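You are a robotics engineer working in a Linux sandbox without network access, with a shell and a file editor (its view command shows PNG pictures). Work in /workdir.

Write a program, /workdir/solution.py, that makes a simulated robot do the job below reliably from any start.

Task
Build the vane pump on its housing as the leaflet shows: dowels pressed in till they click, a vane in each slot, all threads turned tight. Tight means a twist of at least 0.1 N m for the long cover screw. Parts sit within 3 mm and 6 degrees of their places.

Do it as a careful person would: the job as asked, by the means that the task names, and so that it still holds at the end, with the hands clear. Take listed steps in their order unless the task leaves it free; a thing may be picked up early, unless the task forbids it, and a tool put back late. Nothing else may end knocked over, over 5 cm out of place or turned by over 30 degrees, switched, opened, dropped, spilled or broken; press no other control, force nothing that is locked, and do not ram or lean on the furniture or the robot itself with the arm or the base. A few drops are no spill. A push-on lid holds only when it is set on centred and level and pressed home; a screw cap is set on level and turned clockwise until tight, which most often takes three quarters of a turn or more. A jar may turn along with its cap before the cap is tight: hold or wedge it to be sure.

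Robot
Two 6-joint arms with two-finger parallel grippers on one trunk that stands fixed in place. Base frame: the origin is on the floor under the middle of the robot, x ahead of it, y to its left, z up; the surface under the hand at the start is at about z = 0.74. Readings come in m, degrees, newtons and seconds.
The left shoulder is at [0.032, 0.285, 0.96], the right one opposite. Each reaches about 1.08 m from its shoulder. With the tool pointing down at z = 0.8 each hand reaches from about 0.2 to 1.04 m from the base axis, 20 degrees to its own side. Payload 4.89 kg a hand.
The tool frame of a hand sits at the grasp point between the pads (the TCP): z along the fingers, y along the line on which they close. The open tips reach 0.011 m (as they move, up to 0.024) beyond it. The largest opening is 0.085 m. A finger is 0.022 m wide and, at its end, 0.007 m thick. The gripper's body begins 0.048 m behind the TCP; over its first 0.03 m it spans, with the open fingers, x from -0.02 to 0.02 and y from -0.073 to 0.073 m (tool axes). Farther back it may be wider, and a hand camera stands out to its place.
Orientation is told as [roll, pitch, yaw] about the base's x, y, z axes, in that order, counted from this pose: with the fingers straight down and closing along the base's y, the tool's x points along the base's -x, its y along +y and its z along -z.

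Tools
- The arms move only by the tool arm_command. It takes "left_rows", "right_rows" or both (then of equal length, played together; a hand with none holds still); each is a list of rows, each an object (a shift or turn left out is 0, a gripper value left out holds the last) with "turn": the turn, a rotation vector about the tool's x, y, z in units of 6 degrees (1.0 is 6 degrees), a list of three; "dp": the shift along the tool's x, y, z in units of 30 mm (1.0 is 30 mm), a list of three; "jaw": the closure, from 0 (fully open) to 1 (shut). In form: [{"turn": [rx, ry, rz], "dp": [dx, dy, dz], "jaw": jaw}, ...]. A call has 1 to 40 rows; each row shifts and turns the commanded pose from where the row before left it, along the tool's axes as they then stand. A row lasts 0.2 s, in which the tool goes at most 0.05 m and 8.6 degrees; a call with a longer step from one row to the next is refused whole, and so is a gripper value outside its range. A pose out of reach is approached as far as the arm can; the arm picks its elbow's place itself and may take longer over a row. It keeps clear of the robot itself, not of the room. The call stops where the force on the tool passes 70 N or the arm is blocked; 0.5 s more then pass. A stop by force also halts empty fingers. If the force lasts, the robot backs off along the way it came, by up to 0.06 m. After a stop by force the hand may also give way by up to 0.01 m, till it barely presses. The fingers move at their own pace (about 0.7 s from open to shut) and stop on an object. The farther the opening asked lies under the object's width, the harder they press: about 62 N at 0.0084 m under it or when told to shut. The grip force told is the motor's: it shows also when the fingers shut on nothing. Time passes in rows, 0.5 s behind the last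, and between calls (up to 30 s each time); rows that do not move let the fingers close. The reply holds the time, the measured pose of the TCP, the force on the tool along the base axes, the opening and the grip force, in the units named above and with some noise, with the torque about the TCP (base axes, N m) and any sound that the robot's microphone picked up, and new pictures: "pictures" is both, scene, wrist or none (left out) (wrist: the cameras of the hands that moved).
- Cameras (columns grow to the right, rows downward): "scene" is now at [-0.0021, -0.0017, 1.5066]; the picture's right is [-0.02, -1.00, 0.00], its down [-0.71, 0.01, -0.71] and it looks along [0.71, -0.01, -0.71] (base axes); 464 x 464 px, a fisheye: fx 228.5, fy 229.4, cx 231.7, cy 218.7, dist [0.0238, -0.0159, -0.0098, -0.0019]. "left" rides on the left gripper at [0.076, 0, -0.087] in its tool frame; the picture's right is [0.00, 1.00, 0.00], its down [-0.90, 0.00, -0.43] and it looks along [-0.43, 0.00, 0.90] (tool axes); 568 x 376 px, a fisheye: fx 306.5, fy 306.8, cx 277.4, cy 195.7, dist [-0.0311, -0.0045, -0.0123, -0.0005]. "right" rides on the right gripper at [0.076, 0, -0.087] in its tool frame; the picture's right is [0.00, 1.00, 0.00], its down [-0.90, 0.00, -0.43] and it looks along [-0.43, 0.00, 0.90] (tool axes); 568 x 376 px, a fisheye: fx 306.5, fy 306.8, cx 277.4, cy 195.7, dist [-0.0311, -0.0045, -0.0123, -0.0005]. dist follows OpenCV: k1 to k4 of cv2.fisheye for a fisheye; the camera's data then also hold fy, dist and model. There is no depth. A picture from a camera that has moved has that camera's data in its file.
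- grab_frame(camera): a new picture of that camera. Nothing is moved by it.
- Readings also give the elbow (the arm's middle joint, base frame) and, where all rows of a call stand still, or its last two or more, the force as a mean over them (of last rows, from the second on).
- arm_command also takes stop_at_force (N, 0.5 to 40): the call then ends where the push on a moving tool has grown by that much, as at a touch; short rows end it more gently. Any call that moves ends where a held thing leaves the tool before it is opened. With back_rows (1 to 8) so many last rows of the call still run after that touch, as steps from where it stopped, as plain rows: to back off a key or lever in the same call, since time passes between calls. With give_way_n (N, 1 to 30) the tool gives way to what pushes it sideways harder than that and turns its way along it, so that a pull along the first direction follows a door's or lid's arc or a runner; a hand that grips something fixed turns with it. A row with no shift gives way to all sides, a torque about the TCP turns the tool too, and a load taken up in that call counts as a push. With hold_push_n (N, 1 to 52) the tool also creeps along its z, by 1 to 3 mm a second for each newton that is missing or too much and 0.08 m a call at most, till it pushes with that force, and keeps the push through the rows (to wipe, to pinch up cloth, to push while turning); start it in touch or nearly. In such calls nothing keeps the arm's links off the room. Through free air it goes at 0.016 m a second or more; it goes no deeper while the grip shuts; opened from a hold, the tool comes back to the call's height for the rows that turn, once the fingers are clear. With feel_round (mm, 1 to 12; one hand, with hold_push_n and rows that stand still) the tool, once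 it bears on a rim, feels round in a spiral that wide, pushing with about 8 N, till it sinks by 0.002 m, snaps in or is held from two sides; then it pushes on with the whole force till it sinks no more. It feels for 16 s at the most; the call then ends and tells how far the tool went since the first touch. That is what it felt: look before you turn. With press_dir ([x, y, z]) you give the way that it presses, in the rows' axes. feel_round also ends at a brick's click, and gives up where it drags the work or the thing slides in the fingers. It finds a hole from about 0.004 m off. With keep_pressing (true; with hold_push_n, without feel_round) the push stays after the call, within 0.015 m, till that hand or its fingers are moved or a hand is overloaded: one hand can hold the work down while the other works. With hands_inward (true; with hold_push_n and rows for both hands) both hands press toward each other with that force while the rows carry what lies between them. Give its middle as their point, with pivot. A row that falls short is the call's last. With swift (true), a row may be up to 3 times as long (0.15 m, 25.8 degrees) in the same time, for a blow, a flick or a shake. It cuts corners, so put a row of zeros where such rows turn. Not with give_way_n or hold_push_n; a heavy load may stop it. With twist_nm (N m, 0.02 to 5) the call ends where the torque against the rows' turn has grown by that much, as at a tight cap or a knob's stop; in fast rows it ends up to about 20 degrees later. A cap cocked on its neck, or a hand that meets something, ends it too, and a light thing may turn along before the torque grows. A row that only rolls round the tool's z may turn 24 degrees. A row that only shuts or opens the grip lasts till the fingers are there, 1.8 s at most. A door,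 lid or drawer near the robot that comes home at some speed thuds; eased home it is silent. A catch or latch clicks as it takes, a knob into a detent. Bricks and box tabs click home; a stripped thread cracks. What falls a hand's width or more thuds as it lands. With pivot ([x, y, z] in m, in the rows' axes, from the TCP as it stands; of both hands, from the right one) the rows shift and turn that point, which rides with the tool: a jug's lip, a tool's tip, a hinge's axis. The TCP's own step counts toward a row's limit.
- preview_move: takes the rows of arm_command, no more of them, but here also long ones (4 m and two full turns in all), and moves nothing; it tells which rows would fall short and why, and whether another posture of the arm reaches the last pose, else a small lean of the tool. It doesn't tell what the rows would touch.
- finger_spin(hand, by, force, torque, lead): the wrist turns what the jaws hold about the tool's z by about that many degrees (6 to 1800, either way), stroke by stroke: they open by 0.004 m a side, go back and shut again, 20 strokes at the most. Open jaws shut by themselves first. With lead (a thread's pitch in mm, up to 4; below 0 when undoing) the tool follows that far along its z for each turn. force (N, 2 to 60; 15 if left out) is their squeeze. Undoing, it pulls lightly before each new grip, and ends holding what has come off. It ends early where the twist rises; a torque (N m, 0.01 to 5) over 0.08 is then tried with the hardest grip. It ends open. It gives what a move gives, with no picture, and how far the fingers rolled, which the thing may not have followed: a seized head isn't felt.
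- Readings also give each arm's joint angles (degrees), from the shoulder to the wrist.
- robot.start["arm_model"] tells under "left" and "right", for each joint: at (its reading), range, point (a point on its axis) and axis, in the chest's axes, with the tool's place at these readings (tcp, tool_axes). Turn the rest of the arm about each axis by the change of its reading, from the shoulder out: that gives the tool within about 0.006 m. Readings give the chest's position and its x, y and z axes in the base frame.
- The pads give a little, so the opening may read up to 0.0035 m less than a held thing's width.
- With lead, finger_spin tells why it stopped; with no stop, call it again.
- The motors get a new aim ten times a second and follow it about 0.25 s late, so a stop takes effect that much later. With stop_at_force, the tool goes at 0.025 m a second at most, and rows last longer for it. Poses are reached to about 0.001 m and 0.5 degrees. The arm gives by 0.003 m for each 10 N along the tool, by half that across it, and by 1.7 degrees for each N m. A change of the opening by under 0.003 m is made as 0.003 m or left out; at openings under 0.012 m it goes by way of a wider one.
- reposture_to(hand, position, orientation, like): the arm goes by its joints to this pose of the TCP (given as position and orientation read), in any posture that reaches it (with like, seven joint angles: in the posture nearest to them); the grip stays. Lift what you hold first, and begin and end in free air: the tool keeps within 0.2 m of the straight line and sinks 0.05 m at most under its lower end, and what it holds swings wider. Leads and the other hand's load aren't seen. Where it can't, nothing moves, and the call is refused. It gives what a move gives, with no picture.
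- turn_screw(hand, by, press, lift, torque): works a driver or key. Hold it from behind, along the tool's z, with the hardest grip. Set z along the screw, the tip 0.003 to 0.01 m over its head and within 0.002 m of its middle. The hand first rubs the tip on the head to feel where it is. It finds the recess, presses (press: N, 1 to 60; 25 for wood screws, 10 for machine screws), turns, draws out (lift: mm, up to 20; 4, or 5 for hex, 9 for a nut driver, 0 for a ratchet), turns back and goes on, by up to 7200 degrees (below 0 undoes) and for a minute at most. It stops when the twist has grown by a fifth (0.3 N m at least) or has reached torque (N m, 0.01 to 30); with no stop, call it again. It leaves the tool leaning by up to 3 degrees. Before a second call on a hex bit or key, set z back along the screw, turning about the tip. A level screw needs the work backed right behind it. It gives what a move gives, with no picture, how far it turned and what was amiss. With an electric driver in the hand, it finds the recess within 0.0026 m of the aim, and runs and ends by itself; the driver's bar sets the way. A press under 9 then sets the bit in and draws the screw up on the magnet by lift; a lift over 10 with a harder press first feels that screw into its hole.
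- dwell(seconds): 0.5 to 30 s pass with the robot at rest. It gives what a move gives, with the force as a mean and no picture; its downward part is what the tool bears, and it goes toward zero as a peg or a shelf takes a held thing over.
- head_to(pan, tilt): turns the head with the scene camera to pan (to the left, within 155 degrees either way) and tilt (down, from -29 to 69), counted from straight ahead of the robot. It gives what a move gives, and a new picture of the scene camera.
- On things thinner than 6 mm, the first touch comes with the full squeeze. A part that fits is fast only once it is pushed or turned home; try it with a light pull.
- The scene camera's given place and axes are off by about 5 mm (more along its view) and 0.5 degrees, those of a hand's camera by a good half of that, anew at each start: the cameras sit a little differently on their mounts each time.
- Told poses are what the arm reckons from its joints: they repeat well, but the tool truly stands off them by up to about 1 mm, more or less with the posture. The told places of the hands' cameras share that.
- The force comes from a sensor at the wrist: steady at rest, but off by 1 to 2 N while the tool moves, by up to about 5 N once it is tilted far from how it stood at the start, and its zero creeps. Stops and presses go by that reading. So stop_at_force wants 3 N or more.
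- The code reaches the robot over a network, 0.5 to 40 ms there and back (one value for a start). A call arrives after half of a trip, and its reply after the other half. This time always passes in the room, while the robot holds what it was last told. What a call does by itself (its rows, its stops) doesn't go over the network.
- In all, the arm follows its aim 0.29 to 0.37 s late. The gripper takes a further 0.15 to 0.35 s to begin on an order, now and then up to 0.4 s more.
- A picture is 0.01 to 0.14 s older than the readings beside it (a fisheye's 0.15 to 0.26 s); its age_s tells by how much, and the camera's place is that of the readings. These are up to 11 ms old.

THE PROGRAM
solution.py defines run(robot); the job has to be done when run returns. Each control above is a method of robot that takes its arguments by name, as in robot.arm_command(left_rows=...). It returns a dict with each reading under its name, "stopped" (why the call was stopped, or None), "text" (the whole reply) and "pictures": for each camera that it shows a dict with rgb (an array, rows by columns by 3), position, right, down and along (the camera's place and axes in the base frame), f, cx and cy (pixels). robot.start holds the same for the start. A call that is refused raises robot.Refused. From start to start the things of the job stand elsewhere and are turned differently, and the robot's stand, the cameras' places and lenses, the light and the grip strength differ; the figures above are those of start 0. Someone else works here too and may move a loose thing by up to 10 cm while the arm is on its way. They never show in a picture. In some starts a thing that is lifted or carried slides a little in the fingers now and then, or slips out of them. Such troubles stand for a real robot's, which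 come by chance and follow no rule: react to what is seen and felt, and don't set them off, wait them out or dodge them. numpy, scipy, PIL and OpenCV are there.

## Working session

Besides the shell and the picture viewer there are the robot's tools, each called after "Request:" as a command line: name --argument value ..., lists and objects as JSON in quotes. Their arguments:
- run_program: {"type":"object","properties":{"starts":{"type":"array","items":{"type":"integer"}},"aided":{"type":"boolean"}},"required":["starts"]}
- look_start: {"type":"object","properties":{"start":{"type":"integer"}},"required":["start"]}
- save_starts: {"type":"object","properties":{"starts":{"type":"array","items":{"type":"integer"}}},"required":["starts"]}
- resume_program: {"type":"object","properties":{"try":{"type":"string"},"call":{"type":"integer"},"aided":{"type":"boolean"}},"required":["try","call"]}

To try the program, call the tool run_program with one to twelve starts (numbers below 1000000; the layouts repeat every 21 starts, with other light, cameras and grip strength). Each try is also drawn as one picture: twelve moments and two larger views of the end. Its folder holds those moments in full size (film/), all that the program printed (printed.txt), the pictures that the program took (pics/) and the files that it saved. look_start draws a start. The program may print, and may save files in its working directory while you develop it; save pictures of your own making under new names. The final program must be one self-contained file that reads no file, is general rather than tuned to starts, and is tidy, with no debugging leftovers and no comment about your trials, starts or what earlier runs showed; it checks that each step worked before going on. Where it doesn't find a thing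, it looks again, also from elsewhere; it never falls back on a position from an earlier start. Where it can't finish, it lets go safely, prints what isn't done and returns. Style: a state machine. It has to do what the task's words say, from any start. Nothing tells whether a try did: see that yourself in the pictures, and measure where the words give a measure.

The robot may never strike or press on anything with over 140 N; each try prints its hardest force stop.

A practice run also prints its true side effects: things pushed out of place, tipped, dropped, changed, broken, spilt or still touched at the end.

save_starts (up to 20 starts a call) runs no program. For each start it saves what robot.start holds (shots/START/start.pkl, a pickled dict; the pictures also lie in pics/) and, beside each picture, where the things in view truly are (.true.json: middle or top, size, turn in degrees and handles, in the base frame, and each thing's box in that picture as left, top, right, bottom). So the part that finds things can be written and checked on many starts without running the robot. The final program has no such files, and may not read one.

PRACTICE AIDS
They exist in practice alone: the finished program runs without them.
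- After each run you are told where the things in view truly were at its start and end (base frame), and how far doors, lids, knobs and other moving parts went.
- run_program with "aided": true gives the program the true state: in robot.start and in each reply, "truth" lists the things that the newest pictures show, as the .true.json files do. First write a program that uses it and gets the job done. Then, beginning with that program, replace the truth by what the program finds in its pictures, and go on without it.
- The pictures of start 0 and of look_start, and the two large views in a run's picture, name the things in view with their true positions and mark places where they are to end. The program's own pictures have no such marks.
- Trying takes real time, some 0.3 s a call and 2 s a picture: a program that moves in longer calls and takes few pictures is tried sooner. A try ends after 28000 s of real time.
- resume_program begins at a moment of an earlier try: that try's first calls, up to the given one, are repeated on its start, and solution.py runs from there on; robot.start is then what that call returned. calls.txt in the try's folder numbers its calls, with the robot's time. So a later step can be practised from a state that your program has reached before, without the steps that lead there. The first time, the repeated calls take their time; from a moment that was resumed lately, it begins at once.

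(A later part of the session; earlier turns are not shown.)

```bash
cd /workdir; cat src/e_bench.py src/f_finding.py
```

```text
# --------------------------------------------------------------------------------------------------- the bench

BENCH_X, BENCH_Y = (590.0, 1190.0), (-640.0, 640.0)  # where things are searched for
TALLEST = TABLE + 280.0  # anything unknown on the bench is taken to be this high
LOOSE = (HOUSING, SEAL, PLATE, RING, ROTOR, COVER)
RACKS = (DOWEL_RACK, VANE_RACK, SCREW_RACK)
STOCK = {  # what each rack holds, and where
    DOWEL_RACK: (DOWEL, [pose(x, 0, 13) for x in (-46, -12)]),
    VANE_RACK: (VANE, [pose(x, y, 4, 90) for y in (20, -20) for x in (40, 0, -40)]),
    SCREW_RACK: (SCREW, [pose(x, 0, 4) for x in (20, -20)]),
    STAND: (DRIVER, [pose(0, 0, 6)]),
}


@dataclass(eq=False)
class Thing:
    shape: Shape
    pose: np.ndarray
    host: "Thing" = None  # the rack or the housing that it belongs in now, if any
    seat: np.ndarray = None  # its pose in the host's frame
    hold: "Hold" = None  # how it was last taken
    grip: np.ndarray = None  # the tool's pose in its frame, while it is held
    girth: float = 0.0  # the opening that was read when it was gripped
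    fast: bool = False  # pressed home or turned tight
    strayed: bool = False  # it is not known where or how it lies
    misses: int = 0  # how often in a row it was not where it was thought to be
    searches: int = 0  # how often it has been searched for since it was last held

    @property
    def stands(self):
        return self.grip is None and not self.strayed and (self.host is None or self.host.stands)

    def boxes(self):
        return [box.at(self.pose) for box in self.shape.solids]

    def stray(self):
        self.grip, self.host, self.strayed, self.misses = None, None, True, 0

    def missed(self, how):
        """The setback for not meeting the thing where it was thought to be. The second time it counts as strayed."""
        self.misses += 1
        if (self.misses > 1 or self.shape.tilt) and self.shape not in (HOUSING, *STOCK):
            self.stray()
        return Setback(f"the {self.shape.name} {how}")

    def take_as(self, shape):
        """Describes the held thing by another of its lies."""
        change = self.shape.lie @ inverse(shape.lie)
        self.shape, self.pose, self.grip = shape, self.pose @ change, inverse(change) @ self.grip


class Bench:
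    """What is known to stand on the bench, and how far a hand keeps off it."""
    CELL = 5.0

    def __init__(self):
        self.things = []
        self.grid = plan_grid((450.0, 1350.0), (-800.0, 800.0), TABLE, self.CELL)
        self.room = np.full(self.grid.shape[:2], 1000.0)  # the distance to the nearest unknown thing
        self.top = np.ones(self.grid.shape[:2])  # the distance to the nearest place that is not bench top

    def all(self, shape):
        return [thing for thing in self.things if thing.shape is shape]

    def one(self, shape):
        return next(iter(self.all(shape)), None)

    def riders(self, thing):
        return [other for other in self.things if other.host is thing and other.grip is None]

    def displaced(self, shape, m):
        """The loose things that can no longer be where they were, if the shape has that pose."""
        boxes = [box.at(m) for box in shape.solids]
        return [thing for thing in self.things if thing.stands and thing.host is None and thing.shape in LOOSE[1:]
                and any(box.distance(own.lattice(6.0)).min() < -3 for box in boxes for own in thing.boxes())]

    def vacancies(self, shape):
        """The rack that holds that kind of thing, if any, and its free seats."""
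        for rack in self.things:
            kind, seats = STOCK.get(rack.shape, (None, []))
            if kind is shape:
                return rack, [seat for seat in seats if all(apart(seat, rider.seat) > 5 for rider in self.riders(rack))]
        return None, []

    def shift(self, thing, m):
        """Notes a standing thing's new pose; what stands in it goes along."""
        thing.pose, thing.strayed = m, False
        for rider in self.riders(thing):
            rider.pose = m @ rider.seat

    def boxes(self, ignore=()):
        return [box for thing in self.things if thing.stands and thing not in ignore for box in thing.boxes()]

    def chart(self, groups):
        """Marks as taken whatever is neither the top's own colour nor a known thing."""
        known = [box.grown(9) for box in self.boxes()]
        bare, other, hidden = (np.zeros(self.grid.shape[:2], bool) for _ in range(3))
        for views in groups:
            colour = top_colour(views)
            for view in views:
                image, seen = view.plan(self.grid)
                behind = np.any([box.hides(view.frame[:3, 3], self.grid) for box in known], 0)
                bare |= seen & ~behind & is_top(image, colour)
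                other |= seen & ~behind & ~is_top(image, colour)
                hidden |= seen & behind
        top = (bare | hidden & ~other).astype(np.uint8)
        top = cv2.morphologyEx(cv2.morphologyEx(top, cv2.MORPH_OPEN, np.ones((3, 3))), cv2.MORPH_CLOSE, np.ones((4, 4)))
        _, labels, stats, _ = cv2.connectedComponentsWithStats(top)
        top = (labels == 1 + stats[1:, cv2.CC_STAT_AREA].argmax()).astype(np.uint8)
        if any(thing.strayed for thing in self.things):  # it shows as a small hole in the top
            _, labels, stats, _ = cv2.connectedComponentsWithStats(1 - top)
            top[stats[labels, cv2.CC_STAT_AREA] < 300] = 1
        between_sides = (np.cumsum(top, 1) > 0) & (np.cumsum(top[:, ::-1], 1)[:, ::-1] > 0)
        far = self.grid[..., 0] > 1000
        taken = (top == 0) & (np.cumsum(top, 0) > 12) & (between_sides | far)
        taken = cv2.morphologyEx(taken.astype(np.uint8), cv2.MORPH_OPEN, np.ones((4, 4)))
        self.room = self.CELL * cv2.distanceTransform(1 - taken, cv2.DIST_L2, 5)
        self.top = self.CELL * cv2.distanceTransform(top, cv2.DIST_L2, 5)

    def rule_out(self, m, radius):
        """Nothing is to be put down round that place till the next chart."""
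        self.top = np.minimum(self.top, np.linalg.norm(self.grid[..., :2] - m[:2, 3], axis=-1) - radius)

    def cells(self, points):
        index = np.round((points[..., :2] - self.grid[0, 0, :2]) / self.CELL).astype(int)
        return tuple(np.clip(index[..., i], 0, self.room.shape[i] - 1) for i in (0, 1))

    def room_round(self, shape, ignore=()):
        """A function that tells, for a pose of the shape, how much free top lies round each point of its footprint."""
        boxes = self.boxes([*ignore, *(rider for thing in ignore for rider in self.riders(thing))])
        room = np.min([self.top] + [box.distance(self.grid + (0, 0, box.frame[2, 3] - TABLE)) for box in boxes], 0)
        points = np.unique(np.vstack([box.lattice(12.0) for box in shape.solids]).round() * (1, 1, 0), axis=0)
        return lambda m: room[self.cells(carry(m, points))]

    def spots(self, shape, candidates, ignore=()):
        """Those of the poses in which the shape would stand free on the top, each with the room round it."""
        room_round = self.room_round(shape, ignore)
        spots = [(float(room_round(m).min()), m) for m in candidates]
        return [spot for spot in spots if spot[0] > 8]

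    def clearance(self, balls, ignore=(), floor=TABLE):
        centres, radii = balls[:, :3] + (0, 0, 1.2), balls[:, 3]  # fingertips may skim what a thing lies on
        unknown = np.hypot(self.room[self.cells(centres)], np.maximum(centres[:, 2] - TALLEST, 0))
        gaps = [unknown - 5, centres[:, 2] - floor] + [box.distance(centres) for box in self.boxes(ignore)]
        return float((np.min(gaps, 0) - radii).min())

    def allows(self, arm, way, opening, ignore=(), margin=0.0, load=(), floor=TABLE):
        """Whether the arm can take all these poses without touching anything; `load` are more balls on the tool."""
        hand = np.vstack([hand_balls(opening), *load])
        balls = []
        for tool in way:
            posture = arm.posture(tool)
            if not posture.possible:
                return False
            balls += [posture.balls, np.c_[carry(tool, hand[:, :3]), hand[:, 3]]]
        return not balls or self.clearance(np.vstack(balls), ignore, floor) > margin + 10 * (not arm.calibrated)

    def route(self, arm, goal, opening):
        """The stops of a clear way to the pose, or None."""
        start, load = arm.aim, []
        if arm.held:
            points = np.vstack([box.at(inverse(arm.held.grip)).lattice(12.0) for box in arm.held.shape.solids])
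            load = [np.c_[points, np.zeros(len(points))]]

        def over(m, height, draw_in):
            toward = np.array([60.0, 420.0 * arm.side, m[2, 3]]) - m[:3, 3]
            return shifted(m, draw_in * toward / size(toward) + (0, 0, max(height - m[2, 3], 0)))

        routes = [[goal]] + [[over(start, height, a), over(goal, height, b), goal]
                             for a, b in ((0, 0), (0, 60), (60, 0), (60, 60), (150, 150))
                             for height in (TABLE + 130, TABLE + 190, TABLE + 270, TABLE + 340)]
        for stops in routes:
            way = [m for a, b in zip([start] + stops, stops) for m in arm.between(a, b, 12.0, 6.0)]
            inner = [m for m in way if min(size(m[:3, 3] - end[:3, 3]) for end in (start, goal)) > 30]
            middle = [m for m in way if min(apart(m, end) for end in (start, goal)) > 90]
            if (self.allows(arm, way, opening, margin=-1.0, load=load)
                    and self.allows(arm, inner, opening, margin=10.0, load=load)
                    and self.allows(arm, middle, opening, load=load, floor=TABLE + 58)):
                return [b for a, b in zip([start] + stops, stops) if b is goal or size(step_between(a, b)) > 1]
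        return None


# ------------------------------------------------------------------------------------------------ finding things

def hues(colours):
    """The shares of red and of blue, counted from grey."""
    return colours[..., ::2] / (colours.sum(-1, keepdims=True) + 1) - 1 / 3


def top_colour(views):
    """The colour of the bench top, which fills most of the middle of the work area."""
    grid = plan_grid((680.0, 1000.0), (-400.0, 400.0), TABLE, 5.0)
    shown = np.vstack([image[seen] for image, seen in (view.plan(grid) for view in views)])
    return np.median(shown if len(shown) > 500 else views[0].rgb.reshape(-1, 3), 0)


def is_top(colours, top, tolerance=0.7):
    alike = np.linalg.norm(hues(colours) - hues(top), axis=-1) < tolerance * size(hues(top)) + 0.01
    return alike & (colours.sum(-1) > 0.5 * top.sum())


def stands_alone(views, shape, m, top):
    """Near 1 if the bench top shows all round the shape's footprint and nowhere under it."""
    foot = shape.solids[0]
    (a, b), turns = foot.half[:2], np.linspace(0, 2 * np.pi, 40, endpoint=False)
    rim = np.stack([np.cos(turns), np.sin(turns)], 1)
    rim /= ((rim ** 6).sum(1) ** (1 / 6))[:, None]
    shares = []
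    for half, z in (((0.75 * a, 0.75 * b), foot.frame[2, 3] + foot.half[2]), ((a + 16, b + 16), 0.0)):
        points = carry(m, np.c_[rim * half, np.full(len(rim), z)])
        seen = np.array([view.sees(points, [box.at(m) for box in shape.solids] if z == 0 else ()) for view in views])
        bare = np.array([is_top(view.colours(view.pixels(points)), top) for view in views]) & seen
        shares.append((bare.any(0) if z == 0 else bare.sum(0) > seen.sum(0) / 2).sum() / max(seen.any(0).sum(), 1))
    return (1 - 0.5 * shares[0]) * shares[1]


def find_stand(views):
    """The stand is found by the driver in it, the one thing over the bench that is far bluer than the top."""
    blue = max(2 * hues(top_colour(views))[1], 0.11)
    votes = 0.0
    for height in (160, 185, 210):
        grid = plan_grid(BENCH_X, BENCH_Y, TABLE + height, 4.0)
        for image, seen in (view.plan(grid) for view in views):
            votes = votes + seen * np.where((hues(image)[..., 1] > blue) & (image.mean(-1) > 45), 1.0, -1.0)
    votes = cv2.blur(votes, (11, 11))
    x, y, _ = grid[np.unravel_index(votes.argmax(), votes.shape)]
    stands = search(views, STAND, (x - 15, x + 15), (y - 15, y + 15), count=1) if votes.max() > 1.2 else []
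    trace(f"   driver votes {votes.max():.1f} at {x:.0f} {y:.0f} {[round(s[0], 2) for s in stands]}")  # dev
    return {STAND: pose(*m[:3, 3], wrapped(yaw_of(m), 180)) for _, m in stands}


def recognise(groups, shapes, xs=BENCH_X, ys=BENCH_Y):
    """Gives each shape the likeliest place, no two the same. `groups` holds the views, a list for each camera."""
    sites, best = [], {}
    for views in groups:
        top = top_colour(views)
        eyes = [view.frame[1, 3] for view in views]
        near = max(ys[0], min(eyes) - 200), min(ys[1], max(eyes) + 200)
        for row, shape in enumerate(shapes):
            for score, guess in search(views, shape, xs, near, count=5):
                score *= 0.3 + 0.7 * stands_alone(views, shape, guess, top)
                site = next((i for i, other in enumerate(sites) if apart(other, guess) < 30), len(sites))
                if site == len(sites):
                    sites.append(guess)
                if score > best.get((row, site), (0.0,))[0]:
                    best[row, site] = score, guess, views
    scores = np.zeros((len(shapes), len(sites) + len(shapes)))
    for at, (score, _, _) in best.items():
        scores[at] = score
    found = {}
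    for at in zip(*linear_sum_assignment(scores, maximize=True)):
        trace(f"   {shapes[at[0]].name}: {scores[at]:.2f} of {np.round(np.sort(scores[at[0]])[::-1][:3], 2)}")  # dev
        if scores[at] > 0.25:
            shape, (_, guess, views) = shapes[at[0]], best[at]
            m = fit(views, shape, guess, play=(5, 5, 3, 0.05, 0.05, 5), reaches=(2, 1.5)).pose
            found[shape] = pose(*m[:2, 3], TABLE, yaw_of(m))
    return found


def with_socket_ahead(views, rack):
    """The dowel rack's pose, turned so that its wide, dark socket lies on the +x side."""
    def brightness(m):
        point = carry(m, [(32, 0, 23)])
        return np.mean([view.colours(view.pixels(point)) for view in views if view.sees(point)[0]] or [0])

    return min(turned_alike(DOWEL_RACK, rack), key=brightness)


def slot_is_empty(view, m):
    """Whether shade or the bronze plate shows where the grey top of a vane of that pose should be."""
    colours = view.colours(view.pixels(carry(m, [(x, 0, 20) for x in range(-4, 5)])))
    trace(f"   slot {np.round(-np.diff(hues(colours)).max(), 2)} {np.round(-np.diff(hues(colours)).min(), 2)} {colours.mean(1).min():.0f} seen {view.sees(carry(m, [(x, 0, 20) for x in range(-4, 5)])).mean():.1f}")  # dev
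    return np.mean((hues(colours) @ (1, -1) > 0.18) | (colours.mean(1) < 30)) > 0.7


DOUBT_IN_RACK, DOUBT_ON_TOP, DOUBT_OF_SLABS = 0.12, 0.21, 0.28  # off the support, where other edges may pass for its own


def patches(views, xs, ys, bench):
    """Flat boxes round the places in that area where the views do not show the bare top, the largest first."""
    cell = 1.5
    grid = plan_grid(xs, ys, TABLE + 3, cell)
    votes = np.zeros(grid.shape[:2])
    for view in views:
        image, seen = view.plan(grid)
        votes += seen * np.where(is_top(image, top_colour([view]), 0.35), -1.0, 1.0)
    covered = ((votes > 0) & (bench.top[bench.cells(grid)] > 20)).astype(np.uint8)
    covered = cv2.morphologyEx(cv2.morphologyEx(covered, cv2.MORPH_OPEN, np.ones((2, 2))), cv2.MORPH_CLOSE, np.ones((5, 5)))
    stats = cv2.connectedComponentsWithStats(covered)[2][1:]
    return [Box.spanning(xs[0] + cell * np.array([i, i + rows]), ys[0] + cell * np.array([j, j + columns]), (0.0, TABLE))
            for j, i, columns, rows, area in sorted(stats, key=lambda entry: -entry[4])[:20] if area > 10]


def lies_free(views, shape, m):
    """The share of the ground just round the shape that shows the bare top."""
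    boxes, reach = [box.at(m) for box in shape.solids], (-shape.radius - 15, shape.radius + 15)
    points = carry(m, plan_grid(reach, reach, 0.0, 3.0)).reshape(-1, 3)
    points = points[np.abs(np.min([box.distance(points) for box in boxes], 0) - 9) < 4]
    seen = np.array([view.sees(points, boxes) for view in views])
    bare = np.array([is_top(view.colours(view.pixels(points)), top_colour([view])) for view in views]) & seen
    return (bare.any(0).sum() + 1) / (seen.any(0).sum() + 1)


def shoulder_step(views, m):
    """How clearly a dowel that lies so gets thinner where its stub should begin."""
    sides = [carry(m, plan_grid(xs, (-4.5, 4.6), 4.5, 0.5)) for xs in ((-17.0, -14.4), (-11.5, -8.9))]
    steps = [np.abs(np.subtract(*(view.colours(view.pixels(side)).mean(0) for side in sides))).mean()
             for view in views if view.sees(np.vstack(sides)).all()]
    return np.mean(steps or [5.2])


def leaning_dowel(views, mouth):
    """The best match of a dowel that leans out of the hole with that mouth."""
    stub, play = pose(-11.0), (1, 1, 1, 0.05, 5, 10)
    matches = [fit(views, DOWEL_LEANING, mouth @ pose(yaw=yaw) @ inverse(stub), play, (4, 3, 2, 1.5), pivot=stub)
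               for yaw in range(0, 360, 20)]
    match = max(matches, key=lambda match: match.support)
    match.support -= DOUBT_IN_RACK
    match.score = 0  # dev
    return match


SLOPES = [pose(yaw=yaw, pitch=slant) @ pose(yaw=-yaw)
          for slant, count in ((0, 1), (18, 6), (36, 11), (54, 15)) for yaw in np.arange(count) * 360 / count]


def slanted_matches(views, shape, site, within):
    """Matches of a slab near the site, at any slant and either way up. Each picture is searched by itself."""
    sides = [(shape, pose(z=-shape.face[0, 2]))]
    if shape.underside is not None:
        sides.append((replace(shape, face=shape.underside * (1, -1, 1, 1, -1, 1), more=[]), pose(roll=180)))
    views = sorted((view for view in views if view.sees(raised(site, 20)[None, :3, 3])[0]),
                   key=lambda view: apart(view.frame, site))[:3]
    guesses, span = [], (-within, within)
    for view, slope, height, (side, turn) in itertools.product(views, SLOPES, (15, 35, 55), sides):
        plane = raised(site, height) @ slope
        guesses += [(score, view, plane @ pose(*m[:2, 3], yaw=yaw_of(m)) @ turn)
                    for score, m in search([view.within(plane)], side, span, span, -side.face[0, 2], 2.5, 1)]
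    play, middle = (5, 5, 15, 8, 8, 5), pose(z=shape.face[0, 2])
    return [fit(views, shape, fit([view], shape, guess, play, (8, 6, 4, 3), pivot=middle).pose, play, (6, 4, 3, 2, 1.5), pivot=middle)
            for _, view, guess in sorted(guesses, key=lambda guess: -guess[0])[:12]]


def slab_lies(views, shape, xs, ys, bench):
    """How a stray slab may rest in that area: where something unknown shows, or on the pump."""
    screened = [view.screened([box.grown(np.array([2.0, 2.0, -0.5])) for box in bench.boxes()]) for view in views]
    slabs = [thing for thing in bench.things if thing.shape in SLABS and thing.stands]
    if np.ptp(ys) < 50:
        sites, within = [pose(np.mean(xs), np.mean(ys))], 25.0
    else:
        sites, within = [patch.frame for patch in patches(screened, xs, ys, bench) if patch.half[:2].min() > 9][:3], 50.0
        sites += [thing.pose for thing in slabs if thing.shape is HOUSING]
    found = []
    for site in sites:
        for match in slanted_matches(views, shape, pose(*site[:2, 3], TABLE), within):
            middle = carry(match.pose, (0, 0, shape.face[0, 2] / 2))
            inside = any(box.distance(middle) < 1 for thing in slabs for box in thing.boxes())
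            lowest = min(box.at(match.pose).lattice(1e4)[:, 2].min() for box in shape.solids)
            match.support -= DOUBT_OF_SLABS
            match.score = 0  # dev
            if match.seen > 0.3 and not inside and lowest > TABLE - 9:
                found.append((match, shape))
    return sorted(found, key=lambda entry: -entry[0].support)


def likely_lies(views, kind, xs, ys, bench):
    """How a stray thing may rest in that area, on the bench, on another thing or back in its rack: (match, shape),
    the best first."""
    if kind in SLABS:
        return slab_lies(views, kind, xs, ys, bench)
    boxes = bench.boxes()
    views = [view.screened([box.grown(np.array([2.0, 2.0, -0.5])) for box in boxes]) for view in views]
    unshaded = [view.unshaded() for view in views]
    grounds = [patch.grown(np.array([8.0, 8.0, 0.0])) for patch in patches(views, xs, ys, bench)]
    grounds += [box for box in boxes if box.half[:2].min() > 12]
    found, middle = [], pose(np.mean(xs), np.mean(ys))
    rack, seats = bench.vacancies(kind)
    for seat in seats:
        if apart(rack.pose @ seat, middle) < np.ptp(ys) / 2:
            found.append((fit(views, kind, rack.pose @ seat, (1, 1, 0.3, 0.05, 0.05, 2), (3, 2, 1.5)), kind))
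            found[-1][0].support -= DOUBT_IN_RACK
            found[-1][0].score = 0  # dev
            if kind is DOWEL:
                found.append((leaning_dowel(views, raised(rack.pose @ seat, 10)), DOWEL_LEANING))
    for ground, shape in itertools.product(grounds, lies_of(kind)):
        corners = ground.lattice(1e4)
        low, high = np.maximum(corners.min(0)[:2], (xs[0], ys[0])), np.minimum(corners.max(0)[:2], (xs[1], ys[1]))
        if (high - low).min() < 3:
            continue

        def possible(points):
            return np.all([box.distance(points + (0, 0, 1.5)) > 1 for box in boxes], 0) & (ground.distance(points) < 1)

        height = corners[:, 2].max()
        on_thing = height > TABLE + 1
        shown = views if on_thing else {DOWEL_LYING: unshaded, SCREW_LYING: views + unshaded}.get(shape, views)
        for score, guess in search(shown, shape, *zip(low, high), height, np.clip(shape.radius / 18, 0.7, 1.5), 2, possible):
            turns, reaches = range(0, 360, 180 if shape.period == 360 else 360), (4, 3, 2, 1.5)
            if kind is ROTOR and shape.tilt and np.ptp(ys) < 50:  # from above it is too round to tell which way it fell
                turns, reaches = range(0, 360, 15), (8, 6, *reaches)
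            for turn in turns:
                match = fit(shown, shape, guess @ pose(yaw=turn), (3, 3, 0.3, 0.05, 0.05, 6), reaches)
                if shape is DOWEL_LYING:
                    match.pose = max(match.pose, match.pose @ pose(yaw=180), key=lambda m: shoulder_step(unshaded, m))
                if on_thing:
                    match.support -= DOUBT_ON_TOP
                elif match.support > 0.3:
                    match.support *= min(lies_free(views, shape, match.pose) / 0.85, 1.0)
                match.score = score  # dev
                found.append((match, shape))
    return sorted((entry for entry in found if entry[0].seen > 0.3), key=lambda entry: -entry[0].support)
```

```bash
cd /workdir; cat src/d_hand.py; cat tools/st.sh tools/sd.sh; cat dev/p2.py dev/x9.py | head -80
```

```text
# ------------------------------------------------------------------------------------------- the hand and the arm

FULL_OPENING = 85.2
UPPER_ARM, FOREARM = 425.0, 392.0
LONGEST_STRETCH = 808.0  # from the shoulder to the wrist, with the elbow still a little bent


def tip_reach(opening):
    """How far the fingertips stand out beyond the TCP."""
    return -32.5 + float(np.sqrt(57.15 ** 2 - (opening / 2 - 6) ** 2))


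def fingers(opening, margin=0.0):
    """The fingers and their links as boxes in the tool's frame."""
    h, tip, m = opening / 2, tip_reach(opening), margin
    parts = []
    for side in (-1, 1):
        parts += [Box.spanning((-11 - m, 11 + m), (side * (h - m), side * (h + 7 + m)), (tip - 38, tip + m)),
                  Box.spanning((-7 - m, 7 + m), (side * h, side * (h + 14 + m)), (tip - 45, tip - 9 + m)),
                  Box.spanning((-19, 19), (side * (h - m), side * (h + 18)), (tip - 70, tip - 47 + m)),
                  Box.spanning((-10, 10), (side * h, side * (h + 35)), (tip - 70, tip - 44 + m)),
                  Box.spanning((-10, 10), (side * h * 0.6, side * min(h + 52, 73)), (-80, tip - 57))]
    return parts + [Box.spanning((-20, 20), (-40, 40), (-80, -50))]


def hand_balls(opening):
    """The hand as balls (x, y, z, radius) in the tool's frame."""
    h, tip = opening / 2, tip_reach(opening)
    balls = [(80, 0, -100, 30), (45, 0, -112, 26), (0, 0, -110, 44), (0, 0, -150, 44), (0, 0, -195, 44)]
    for side in (-1, 1):
        balls += [(x, side * (h + y), tip - z, 1.5) for x in (-11, -4, 4, 11) for y in (0.5, 7) for z in (0, 9, 22, 36)]
        balls += [(x, side * (h + 14), tip - z, 1.5) for x in (-7, 7) for z in (9, 22, 36)]
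        balls += [(0, side * (h + 16), tip - 62, 23), (0, side * min(h + 36, 56), -72, 22), (0, side * 18, -78, 30)]
    return np.array(balls, float)


def jaw_balls(opening):
    """The room between the pads as balls: whatever is there gets gripped."""
    places = itertools.product(np.linspace(-10, 10, 6), np.arange(-opening / 2, opening / 2, 3.0), (0.5, 10, 20))
    return np.array([(x, y, tip_reach(opening) - back, 1.0) for x, y, back in places])


@dataclass
class Posture:
    """How an arm stands to bring its tool to a pose."""
    stretch: float
    heading: float
    twist: float  # of the last joint
    balls: np.ndarray

    @staticmethod
    def of(side, tool):
        shoulder = np.array([60.0, 420.0 * side, 960.0])
        hand = tool[:3, 3] - 242 * tool[:3, 2]
        x, y, _ = hand - shoulder
        heading = np.arctan2(y, x) + side * np.arcsin(134 / max(np.hypot(x, y), 140))
        ahead, across = np.array([np.cos(heading), np.sin(heading), 0]), np.array([-np.sin(heading), np.cos(heading), 0])
        link = np.cross(tool[:3, 2], across)
        link /= size(link)
        wrist = hand - 100 * link
        outer = wrist + 127 * side * across
        along, up = (wrist - shoulder) @ ahead, wrist[2] - shoulder[2]
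        stretch = float(np.hypot(along, up))
        lift = np.arctan2(up, along) + np.arccos(min((stretch ** 2 + UPPER_ARM ** 2 - FOREARM ** 2)
                                                     / (2 * stretch * UPPER_ARM), 1.0))
        elbow = shoulder + UPPER_ARM * (np.cos(lift) * ahead + (0, 0, np.sin(lift)))
        centres = np.vstack([np.linspace(hand, wrist, 4), np.linspace(wrist, outer, 4), np.linspace(outer, elbow, 10)])
        twist = np.degrees(np.arctan2(-tool[:3, 1] @ link, -tool[:3, 0] @ link))
        return Posture(stretch, float(np.degrees(heading)), float(twist), np.c_[centres, np.full(len(centres), 60.0)])

    @property
    def possible(self):
        return self.stretch < LONGEST_STRETCH and abs(self.twist) < 165


def backed(tool, distance):
    return nudged(tool, (0.0, 0.0, -distance, 0.0, 0.0, 0.0))


class Arm:
    """One arm with its gripper and camera, moved by poses instead of rows."""

    def __init__(self, robot, hand):
        self.robot, self.hand = robot, hand
        self.side = 1 if hand == "left" else -1
        self.mount = np.zeros(6)  # how the camera sits off its told place
        self.level = 0.0  # how far the told heights lie over the true ones
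        self.calibrated = False
        self.held = None
        self.clicks = 0
        self.read(robot.start)
        self.take_aim()
        self.camera = inverse(self.at) @ told_place(robot.start["pictures"][hand])

    def read(self, reply):
        roll, pitch, yaw = reply[f"{self.hand}_orientation"]
        x, y, z = 1000 * np.array(reply[f"{self.hand}_position"])
        self.at = pose(x, y, z - self.level, yaw, pitch, roll) @ DOWN
        self.opening = 1000 * reply[f"{self.hand}_opening"]
        self.force = np.array(reply[f"{self.hand}_contact_force"])
        self.reply = reply

    def take_aim(self):
        """After a stop the arm aims about where it stands; the next landings tell more exactly where."""
        self.aim, self.landings = self.at, 1

    def posture(self, tool):
        return Posture.of(self.side, tool)

    def upright_at(self, m):
        """The tool's easiest pose over that one: pointing down, with the wrist not turned."""
        over = pose(*m[:2, 3], TABLE + 100)
        return over @ pose(yaw=self.posture(over @ DOWN).heading) @ DOWN

    def stretch_to(self, m):
        return self.posture(pose(*m[:2, 3], TABLE + 100) @ DOWN).stretch

    def between(self, a, b, stride=40.0, turn=7.0):
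        """Poses along a straight way, turning the way that keeps the last joint off its stops."""
        tilts, yaws = [], []
        for m in (a, b):
            axis = np.cross((0, 0, -1), m[:3, 2])
            tilts.append(axis / (size(axis) + 1e-12) * np.degrees(np.arccos(np.clip(-m[2, 2], -1, 1))))
            upright = Rotation.from_rotvec(-tilts[-1], degrees=True).as_matrix() @ m[:3, :3] @ DOWN[:3, :3]
            heading = self.posture(m).heading
            yaws.append(heading + wrapped(yaw_of(upright) - heading))
        count = int(max(size(b[:3, 3] - a[:3, 3]) / stride, np.hypot(size(tilts[1] - tilts[0]), yaws[1] - yaws[0]) / turn))
        way = []
        for t in np.linspace(0, 1, count + 2)[1:]:
            m = nudged(pose(*(a[:3, 3] + t * (b[:3, 3] - a[:3, 3]))), (0, 0, 0, *(tilts[0] + t * (tilts[1] - tilts[0]))))
            way.append(m @ pose(yaw=yaws[0] + t * (yaws[1] - yaws[0])) @ DOWN)
        return way

    def play(self, way, opening=None, **options):
        """Runs through the poses, a row for each. False if the robot stopped on the way."""
        rows = []
        for m in way:
            step = step_between(self.aim, m)
            rows.append({"dp": (step[:3] / 30).tolist(), "turn": (step[3:] / 6).tolist()})
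            self.aim = m
        if opening is not None:
            rows[0]["jaw"] = float(np.clip(1 - opening / FULL_OPENING, 0, 1))
        for first in range(0, len(rows), 40):
            if not self.take_note(self.robot.arm_command(**{f"{self.hand}_rows": rows[first:first + 40]}, **options)):
                return False
        return True

    def take_note(self, reply):
        """Reads the reply to a move. False if the move was stopped."""
        self.read(reply)
        self.clicks += len(re.findall(r"heard:.*(?:snap|click)", reply["text"]))
        if reply["stopped"]:
            self.take_aim()
        if self.held and (reply[f"{self.hand}_gripper_force"] < 3 or self.opening < 1):
            lost, self.held = self.held, None
            lost.pose = self.at @ inverse(lost.grip)
            lost.stray()
            raise Setback(f"the {lost.shape.name} has left the fingers")
        return not reply["stopped"]

    def move(self, *stops, opening=None, stride=40.0):
        """Goes through free air by way of the poses."""
        way = []
        for stop in stops:
            way += self.between(way[-1] if way else self.aim, stop, stride) + [stop]
        if not self.play(way + way[-1:] * 2, opening):  # the still rows let the arm come to rest before a picture
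            if "left the tool" in self.reply["stopped"]:  # late word of a loss that is already known
                return self.move(*stops, opening=opening, stride=stride)
            raise Setback(f"the {self.hand} arm was stopped: {self.reply['stopped']}")
        self.landings = 1 if size(self.aim[:3, 3] - self.at[:3, 3]) > 1.5 else self.landings + 1
        self.aim = nudged(self.aim, step_between(self.aim, self.at) / self.landings)

    def settle(self, target, within=0.3, tries=6):
        """Lands on the pose anew till the fingertips, or the foot of what they hold, lie close to their place."""
        tip = inverse(self.held.grip)[:3, 3] if self.held else (0, 0, 25)

        def miss():
            return size((carry(self.at, tip) - carry(target, tip))[:2])

        if size(step_between(self.aim, target)) > 0.3:
            self.move(raised(target, 4.0), target)
        for attempt in range(tries):
            if miss() < within * (1 + attempt / tries):
                break
            self.move(shifted(target, (2.5 * np.cos(2.4 * attempt), 2.5 * np.sin(2.4 * attempt), 4.0)), target)
        trace(f"   settle {attempt} miss {miss():.2f} {np.round(step_between(target, self.at), 2)}")  # dev

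    def feel(self, shift, force=5.0, stride=3.0):
        """Shifts the tool till it touches something. False if it went all the way without."""
        start, landings, way = self.aim, self.landings, np.array(shift) / size(shift)
        if self.play(self.between(start, shifted(start, shift), stride), stop_at_force=force):
            return False
        self.aim, self.landings = shifted(start, way * ((self.at[:3, 3] - start[:3, 3]) @ way)), min(landings, 4)
        return True

    def press(self, force, feel_round=None):
        """Pushes down with that force, giving way to the sides or feeling round for a hole, and eases off again."""
        down = (-self.aim[2, :3]).tolist()
        options = {"feel_round": feel_round} if feel_round else {"give_way_n": 2}
        self.play([self.aim] * 8, hold_push_n=force, press_dir=down, **options)
        self.play([self.aim] * 8, hold_push_n=2, press_dir=down, give_way_n=1)
        self.take_aim()

    def push_to_click(self, most=56.0):
        """Pushes down with the fingertips till a click, or up to the force `most`, and lets up again. The arm bends
        sideways under the load, so each step first makes up for that."""
        start, tip, clicks = self.aim, (0, 0, tip_reach(self.opening)), self.clicks
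        touched, unloaded = carry(self.at, tip), self.force
        for _ in range(16):
            step = 0.8 * (touched - carry(self.at, tip)) + 0.1 * (self.force - unloaded)
            step[2] = -3.2
            if not self.play([shifted(self.aim, step / 2)] + [shifted(self.aim, step)] * 3):
                break
            trace(f"      push {np.round(carry(self.at, tip) - touched, 1)} {self.force}")  # dev
            if self.clicks > clicks or self.force[2] > most:
                break
        self.move(raised(start, 3.0), stride=5.0)

    def grip(self, opening):
        self.play([self.aim], opening)

    def correct_level(self, error):
        self.level += error
        self.aim = raised(self.aim, -error)
        self.read(self.reply)

    def look(self):
        picture = self.robot.grab_frame(camera=self.hand)["pictures"][self.hand]
        return View(picture, self.at @ self.camera, self.mount, [box.at(self.at) for box in fingers(self.opening, 1.5)])
#!/bin/bash
# st.sh RUN : short status of every start of a run
for d in /workdir/runs/$1_start*; do echo "--- $(basename $d): $(grep '==' $d/log.txt | tail -1 | cut -c1-50) | $(tail -1 $d/printed.txt | cut -c1-150)"; grep -E '!!|\?\?|Error|\[arm_command\] [^N]' $d/log.txt | cut -c1-${W:-170} | head -${N:-8}; done
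#!/bin/bash
for d in /workdir/runs/$1_start*; do echo "--- $(basename $d): $(grep '==' $d/log.txt | tail -1 | cut -c1-50) | $(tail -1 $d/printed.txt | cut -c1-150)"; grep -E 'SLID|DROP|FOUND|!!|Error|\[arm_command\] [^N]' $d/log.txt | grep -v 'has left the fingers' | sed -E 's/ #-?[0-9]+ +/ /; s/toppled //; s/host None //' | cut -c1-${W:-130} | head -${N:-22}; done
MOST_DROPS=4; CHANCE={HOUSING:.7,PLATE:1,RING:1,COVER:1}; SLIDES={}; FUSE=(9,16)
# drop practice in whole runs: CHANCE = {kind: probability per lift}
import random as _random
_rng = _random.Random()
_grasp = Workplace.grasp
def _gr(self, thing, plan):
    _S["fuse"] = None
    if not thing.shape.tilt and not getattr(thing, "was_dropped", 0) and _S.get("drops", 0) < MOST_DROPS and _rng.random() < CHANCE.get(thing.shape, 0):
        _S["fuse"] = _rng.randint(*FUSE)
    return _grasp(self, thing, plan)
Workplace.grasp = _gr
_play = Arm.play
def _pl(self, way, opening=None, **options):
    if self.held and _S.get("fuse") is not None:
        k = _S["fuse"]
        if k >= len(way): _S["fuse"] = max(k - len(way) - 2, 0)
        else:
            _S["fuse"] = None; _S["drops"] = _S.get("drops", 0) + 1; self.held.was_dropped = 1; rows = []
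            for m in (way + way[-1:] * 4)[:k + 3]:
                step = step_between(self.aim, m); rows.append({"dp": (step[:3] / 30).tolist(), "turn": (step[3:] / 6).tolist()}); self.aim = m
            rows[k]["jaw"] = float(1 - (self.held.hold.width + 6) / FULL_OPENING)
            trace(f"-- DROP {self.held.shape.name} row {k} of {len(way)}")
            r = self.robot.arm_command(**{f"{self.hand}_rows": rows}); r[f"{self.hand}_gripper_force"] = 0.0; r["stopped"] = "dropped"
            return self.take_note(r)
    return _play(self, way, opening, **options)
Arm.play = _pl
_S["most"] = 1500
_grasp2 = Workplace.grasp
def _gr2(self, thing, plan):
    s = min(6.0, plan.hold.ceiling - plan.hold.floor - 2.5) if not thing.shape.tilt and _rng.random() < SLIDES.get(thing.shape, 0) else 0
    if s: trace(f"-- SLIDE {thing.shape.name} {s}"); plan = replace(plan, grip=raised(plan.grip, s))
    _grasp2(self, thing, plan)
    if s: thing.grip = raised(thing.grip, -s)
Workplace.grasp = _gr2
```

```bash
cd /workdir; grep -n "" runs/055_start11/log.txt | tail -75 | cut -c1-170
```

```text
593: 882 #834    in hand screw 2.4 0.67 of [0.73 0.81 0.64 0.62 0.65 0.75 0.62]
594: 882 #834    over [-1.09 -0.39 27.2  -0.05  0.31 -0.32] F [1.8 0.9 0.1] open 10.4
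595: 884 #834    over [-0.9  -0.6  27.4  -0.65  0.32 -0.32] F [1.9 1.3 0.5] open 10.4
596: 888 #834    settle 2 miss 0.20 [-0.17 -0.13 -0.1  -0.2   0.   -0.18]
597: 889 #834    over [ 0.91 -1.07 27.2  -0.03 -0.2   0.18] F [1.1 1.  0.6] open 10.4
598: 890 #834    ?? HELD screw off(tool) [ 1.5  0.2 -0.3] tilt 5 dyaw -0
599: 890 #841    in hand screw 11.8 0.54 of [0.65 0.75 0.66 0.6  0.72 0.73 0.76]
600: 890 #841    over [ 0.91 -1.07 27.2  -0.03 -0.2   0.18] F [1.1 1.  0.6] open 10.4
601: 892 #841    over [ 0.99 -1.19 27.2  -0.13 -0.18  0.18] F [1.7 0.6 0.7] open 10.4
602: 896 #841    settle 2 miss 0.33 [ 0.3   0.67  0.1   0.3  -0.2   0.32]
603: 897 #841    over [-1.00e-02  6.00e-01  2.72e+01 -1.40e-01  3.30e-01 -3.20e-01] F [1.  1.  1.2] open 10.4
604: 898 #841    ?? HELD screw off(tool) [ 1.8 -0.2 -1.3] tilt 5 dyaw 0
605: 898 #848    in hand screw 2.5 0.67 of [0.67 0.77 0.68 0.58 0.7  0.68 0.6 ]
606: 898 #848    over [-1.00e-02  6.00e-01  2.72e+01 -1.40e-01  3.30e-01 -3.20e-01] F [1.  1.  1.2] open 10.4
607: 900 #848    over [-1.00e-02  9.00e-01  2.72e+01 -1.40e-01  3.30e-01 -3.20e-01] F [1.3 0.9 1. ] open 10.4
608: 904 #848    settle 2 miss 0.33 [-0.27 -0.05 -0.1  -0.2   0.   -0.18]
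609: 905 #848    over [ 1.00e-02 -1.18e+00  2.69e+01 -3.00e-02 -2.00e-01  1.80e-01] F [1.1 0.7 0.4] open 10.4
610: 906 #848    ?? HELD screw off(tool) [ 1.6  0.  -0.6] tilt 5 dyaw -0
611: 906 #855    in hand screw 2.4 0.67 of [0.74 0.77 0.74 0.62 0.66 0.69 0.65]
612: 906 #855    over [ 1.00e-02 -1.18e+00  2.69e+01 -3.00e-02 -2.00e-01  1.80e-01] F [1.1 0.7 0.4] open 10.4
613: 908 #855    over [-0.79 -1.27 27.4  -0.54  0.4   0.18] F [1.2 0.8 0.3] open 10.4
614: 912 #855    settle 2 miss 0.28 [-0.13 -0.48 -0.2  -0.2   0.   -0.18]
615: 913 #855    over [ 0.5  -0.18 27.1  -0.03 -0.2   0.18] F [1.1 0.8 0.3] open 10.4
616: 914 #855    ?? HELD screw off(tool) [ 1.5 -0.5 -1.4] tilt 6 dyaw -0
617: 914 #862    in hand screw 3.6 0.64 of [0.68 0.75 0.84 0.69 0.74 0.71 0.72]
618: 914 #862    over [ 0.5  -0.18 27.1  -0.03 -0.2   0.18] F [1.1 0.8 0.3] open 10.4
619: 916 #862    over [ 6.00e-01  2.00e-02  2.71e+01 -3.00e-02 -2.00e-01  1.80e-01] F [1.2 0.9 0.2] open 10.4
620: 918 #862 !! recover: the screw does not go in
621: 918 #862 == done  t=1590 cpu=101
622: 920 #862    ?? HELD screw off(tool) [ 2.3 -0.1 -0.9] tilt 6 dyaw 0
623: 920 #869    in hand screw 2.4 0.77 of [0.58 0.68 0.48 0.52 0.53 0.55 0.53]
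624: 920 #870    locate screw rack (869.3 -349.9 739.9 y90.1 l0.0) moved [0.29 0.1  0.14] sup 1.00 seen 0.86
625: 922 #870    settle 1 miss 0.25 [-0.2  -0.08 -0.   -0.2   0.   -0.03]
626: 923 #870    over [ 0.09 -0.64 27.1  -0.13 -0.18  0.03] F [1.2 1.1 0.7] open 10.4
627: 924 #870    ?? HELD screw off(tool) [ 1.8 -0.4 -1.4] tilt 6 dyaw -0
628: 924 #877    in hand screw 2.3 0.67 of [0.61 0.79 0.64 0.65 0.63 0.68 0.71]
629: 924 #877    over [ 0.09 -0.64 27.1  -0.13 -0.18  0.03] F [1.2 1.1 0.7] open 10.4
630: 926 #877    over [ 0.09 -0.44 27.1  -0.13 -0.18  0.03] F [1.2 1.  3.2] open 10.4
631: 931 #877    settle 3 miss 0.32 [-0.29 -0.11  0.2  -0.2   0.   -0.03]
632: 932 #877    over [ 0.51  0.18 27.3  -0.03 -0.2   0.03] F [1.2 1.  0.4] open 10.4
633: 933 #877    ?? HELD screw off(tool) [ 2.2  0.2 -1.2] tilt 6 dyaw -0
634: 933 #884    in hand screw 2.3 0.67 of [0.65 0.79 0.76 0.67 0.72 0.66 0.64]
635: 933 #884    over [ 0.51  0.18 27.3  -0.03 -0.2   0.03] F [1.2 1.  0.4] open 10.4
636: 935 #884    over [ 0.53  0.48 27.1  -0.54 -0.21  0.03] F [0.8 0.8 0.6] open 10.4
637: 939 #884    settle 2 miss 0.12 [-0.24  0.43  0.1   0.4   0.3   0.47]
638: 940 #884    over [-0.91  0.05 27.1   0.37  0.34 -0.47] F [1.4 1.1 0.6] open 10.4
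639: 941 #884    ?? HELD screw off(tool) [ 2.5  0.3 -1.4] tilt 7 dyaw 0
640: 941 #891    in hand screw 10.2 0.56 of [0.62 0.67 0.6  0.56 0.67 0.68 0.5 ]
641: 941 #891    over [-0.91  0.05 27.1   0.37  0.34 -0.47] F [1.4 1.1 0.6] open 10.4
642: 943 #891    over [-0.8  -0.65 27.1  -0.14  0.33 -0.47] F [0.7 1.  3.3] open 10.4
643: 945 #891    settle 0 miss 0.28 [ 0.22 -0.5   0.4  -0.2  -0.1  -0.03]
644: 946 #891    over [ 0.39 -0.84 27.1  -0.13 -0.18  0.03] F [1.3 1.3 1.1] open 10.4
645: 947 #891    ?? HELD screw off(tool) [ 2.2  0.3 -1.4] tilt 6 dyaw -0
646: 947 #898    in hand screw 2.4 0.67 of [0.56 0.77 0.74 0.56 0.63 0.61 0.62]
647: 947 #898    over [ 0.39 -0.84 27.1  -0.13 -0.18  0.03] F [1.3 1.3 1.1] open 10.4
648: 949 #898    over [ 0.49 -0.64 27.1  -0.13 -0.18  0.03] F [1.2 1.1 0.7] open 10.4
649: 952 #898    settle 1 miss 0.29 [-0.05 -0.47 -0.   -0.2  -0.1  -0.03]
650: 953 #898    over [-0.11  0.56 27.   -0.13 -0.18  0.03] F [1.2 1.  0.6] open 10.4
651: 954 #898    ?? HELD screw off(tool) [ 2.7 -0.3 -1.5] tilt 6 dyaw -0
652: 954 #905    in hand screw 10.1 0.56 of [0.54 0.69 0.62 0.62 0.7  0.7  0.62]
653: 954 #905    over [-0.11  0.56 27.   -0.13 -0.18  0.03] F [1.2 1.  0.6] open 10.4
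654: 956 #905    over [-0.11  0.46 27.   -0.13 -0.18  0.03] F [1.  0.9 0.5] open 10.4
655: 958 #905    settle 0 miss 0.30 [ 0.31  0.06 -0.2   0.3  -0.2  -0.03]
656: 959 #905    over [-1.   -0.85 27.   -0.14  0.33  0.03] F [1.  0.8 0.8] open 10.4
657: 960 #905    ?? HELD screw off(tool) [ 2.2  0.4 -1.5] tilt 6 dyaw -0
658: 960 #912    in hand screw 2.3 0.67 of [0.48 0.71 0.52 0.48 0.63 0.64 0.57]
659: 960 #912    over [-1.   -0.85 27.   -0.14  0.33  0.03] F [1.  0.8 0.8] open 10.4
660: 962 #912    over [-0.97 -1.13 27.   -0.56  0.3   0.03] F [1.  1.3 1.6] open 10.4
661: 970 #912    settle 5 miss 0.48 [-0.17  0.14 -0.1  -0.1  -0.2  -0.03]
662: 971 #912    over [ 1.16 -0.13 26.9  -0.21 -0.06  0.03] F [0.9 1.5 0.8] open 10.4
663: 972 #912    ?? HELD screw off(tool) [ 2.3 -0.6 -1.6] tilt 7 dyaw -0
664: 972 #919    in hand screw 2.2 0.67 of [0.61 0.77 0.7  0.6  0.67 0.7  0.62]
665: 972 #919    over [ 1.16 -0.13 26.9  -0.21 -0.06  0.03] F [0.9 1.5 0.8] open 10.4
666: 974 #919    over [ 1.16 -0.33 26.9  -0.21 -0.06  0.03] F [1.2 1.  0.9] open 10.4
667: 978 #919    ?? HELD screw off(tool) [ 2.8 -0.7 -1.5] tilt 7 dyaw -0
```

```bash
cd /workdir; grep -n "" runs/055_start11/log.txt | awk -F: '{split($2,a," "); if (a[1]>=505 && a[1]<=600) print}' | grep -v settle | cut -c1-160; sed -n 1,60p dev/*trace* 2>/dev/null; ls dev
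```

```text
305: 505 #455    locate screw rack (869.0 -349.5 739.9 y90.0 l0.0) moved [ 0.17 -0.38  2.11] sup 0.98 seen 0.94
306: 507 #456    locate screw (869.7 -329.3 744.0 y90.0 l0.0) moved [ 0.14 -0.7   0.  ] sup 0.68 seen 0.56
308: 511 #456    gripped screw opening 10.8 52.5 N off [-0.23 -0.   -0.29  0.    0.2   0.  ] F [0.9 0.6 0.4]
309: 514 #457    pump [-0.43  0.32  0.15] sup 0.89 seen 0.77
310: 514 #464    in hand screw 3.9 0.79 of [0.61 0.66 0.79 0.65 0.58 0.47 0.55]
311: 516 #471    in hand screw 8.1 0.79 of [0.58 0.55 0.63 0.56 0.65 0.61 0.54]
313: 518 #471    over [-1.10e-01  4.00e-02  4.53e+01 -8.00e-02  1.20e-01 -1.60e-01] F [0.7 0.7 1. ] open 10.8
314: 519 #478    in hand screw 3.9 0.68 of [0.63 0.7  0.77 0.65 0.68 0.77 0.7 ]
315: 519 #478    over [-1.10e-01  4.00e-02  4.53e+01 -8.00e-02  1.20e-01 -1.60e-01] F [0.7 0.7 1. ] open 10.8
316: 521 #478    over [-0.07 -0.32 45.3  -0.08  0.12 -0.16] F [1.  0.8 0.6] open 10.8
318: 527 #478    over [ 0.79  0.47 45.3  -0.08  0.12  0.34] F [0.9 0.7 0.1] open 10.8
319: 528 #485    in hand screw 3.8 0.69 of [0.71 0.71 0.85 0.73 0.72 0.6  0.63]
320: 528 #485    over [ 0.79  0.47 45.3  -0.08  0.12  0.34] F [0.9 0.7 0.1] open 10.8
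321: 530 #485    over [ 0.83  0.11 45.3  -0.08  0.12  0.34] F [0.8 0.4 2.7] open 10.8
323: 535 #485    over [-0.48  0.29 45.4   0.11 -0.53 -0.16] F [0.4 0.9 0.5] open 10.8
324: 536 #492    in hand screw 12.0 0.59 of [0.63 0.68 0.81 0.65 0.72 0.71 0.83]
325: 536 #492    over [-0.48  0.29 45.4   0.11 -0.53 -0.16] F [0.4 0.9 0.5] open 10.8
326: 538 #492    over [-2.80e-01  3.00e-02  4.55e+01 -4.50e-01 -2.30e-01 -1.60e-01] F [0.6 0.7 2.7] open 10.8
328: 543 #492    over [ 1.50e-01 -1.05e+00  4.50e+01  1.00e-01 -2.00e-02 -1.60e-01] F [ 1.   1.6 -0.2] open 10.8
329: 544 #499    in hand screw 3.8 0.68 of [0.61 0.54 0.75 0.6  0.56 0.58 0.48]
330: 544 #499    over [ 1.50e-01 -1.05e+00  4.50e+01  1.00e-01 -2.00e-02 -1.60e-01] F [ 1.   1.6 -0.2] open 10.8
331: 546 #499    over [ 7.40e-01 -5.70e-01  2.07e+01  1.00e-01 -2.00e-02 -1.60e-01] F [ 1.1  1.1 -0.2] open 10.4
333: 549 #499    over [-0.06  0.72 45.5   0.12  0.08  0.34] F [0.4 1.1 0.4] open 10.4
334: 550 #506    in hand screw 3.7 0.67 of [0.75 0.83 0.85 0.78 0.67 0.77 0.76]
335: 550 #506    over [-0.06  0.72 45.5   0.12  0.08  0.34] F [0.4 1.1 0.4] open 10.4
336: 552 #506    over [-0.15  0.54 45.5   0.12  0.08  0.34] F [0.6 0.9 2.7] open 10.4
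338: 561 #506    over [-7.8e-01 -4.4e-01  4.5e+01  1.0e-01 -2.0e-02 -1.6e-01] F [0.7 1.3 0.4] open 10.4
339: 562 #513    in hand screw 3.7 0.67 of [0.68 0.69 0.81 0.65 0.62 0.7  0.67]
340: 562 #513    over [-7.8e-01 -4.4e-01  4.5e+01  1.0e-01 -2.0e-02 -1.6e-01] F [0.7 1.3 0.4] open 10.4
341: 564 #513    over [-0.9  -0.65 45.    0.12  0.08 -0.16] F [0.7 0.9 2.9] open 10.4
343: 571 #513    over [ 1.11e+00 -3.10e-01  4.53e+01  1.00e-01 -2.00e-02 -6.00e-02] F [0.6 1.4 0.8] open 10.4
344: 572 #520    in hand screw 3.7 0.67 of [0.65 0.65 0.83 0.66 0.73 0.62 0.57]
345: 572 #520    over [ 1.11e+00 -3.10e-01  4.53e+01  1.00e-01 -2.00e-02 -6.00e-02] F [0.6 1.4 0.8] open 10.4
346: 574 #520    over [ 1.2  -0.97 41.5  -0.66 -0.29 -0.16] F [ 0.7  0.8 -0.3] open 10.4
347: 576 #520 !! set_screw: the screw does not go in
348: 576 #520 == recover  t=1036 cpu=97
349: 578 #527    in hand screw 3.9 0.77 of [0.52 0.57 0.6  0.42 0.43 0.47 0.43]
350: 578 #528    locate screw rack (869.5 -349.9 739.9 y90.0 l0.0) moved [-0.46 -0.43 -0.05] sup 1.00 seen 0.88
352: 582 #528    over [-0.43 -0.24 27.8  -0.12 -0.08 -0.06] F [0.9 1.1 0.4] open 10.4
353: 583 #535    in hand screw 3.9 0.64 of [0.67 0.73 0.82 0.62 0.65 0.67 0.61]
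354: 583 #535    over [-0.43 -0.24 27.8  -0.12 -0.08 -0.06] F [0.9 1.1 0.4] open 10.4
355: 585 #535    over [ 0.08 -0.09 27.9  -0.5  -0.52 -0.06] F [0.4 0.2 3.4] open 10.4
357: 588 #535    over [ 0.77  0.66 28.1  -0.12 -0.08 -0.06] F [0.9 1.2 0.2] open 10.4
358: 589 #542    in hand screw 3.9 0.67 of [0.67 0.58 0.73 0.62 0.67 0.65 0.64]
359: 589 #542    over [ 0.77  0.66 28.1  -0.12 -0.08 -0.06] F [0.9 1.2 0.2] open 10.4
360: 591 #542    over [ 0.87  0.46 28.   -0.12 -0.08 -0.06] F [0.9 1.1 2.4] open 10.4
362: 596 #542    over [-7.10e-01 -2.20e-01  2.79e+01 -2.00e-02 -1.00e-01 -6.00e-02] F [0.6 0.8 0.1] open 10.4
363: 597 #549    in hand screw 3.8 0.67 of [0.6  0.58 0.62 0.46 0.52 0.48 0.55]
364: 597 #549    over [-7.10e-01 -2.20e-01  2.79e+01 -2.00e-02 -1.00e-01 -6.00e-02] F [0.6 0.8 0.1] open 10.4
365: 599 #549    over [-7.40e-01 -1.00e-02  2.79e+01  5.10e-01  1.00e-02 -6.00e-02] F [1.4 1.1 2.3] open 10.4
base.py
hooks.py
o.py
p.py
p0.py
p2.py
s1.py
s2.py
stop.py
x0.py
x1.py
x10.py
x11.py
x12.py
x2.py
x3.py
x4.py
x5.py
x6.py
x7.py
x8.py
x9.py
y1.py
```

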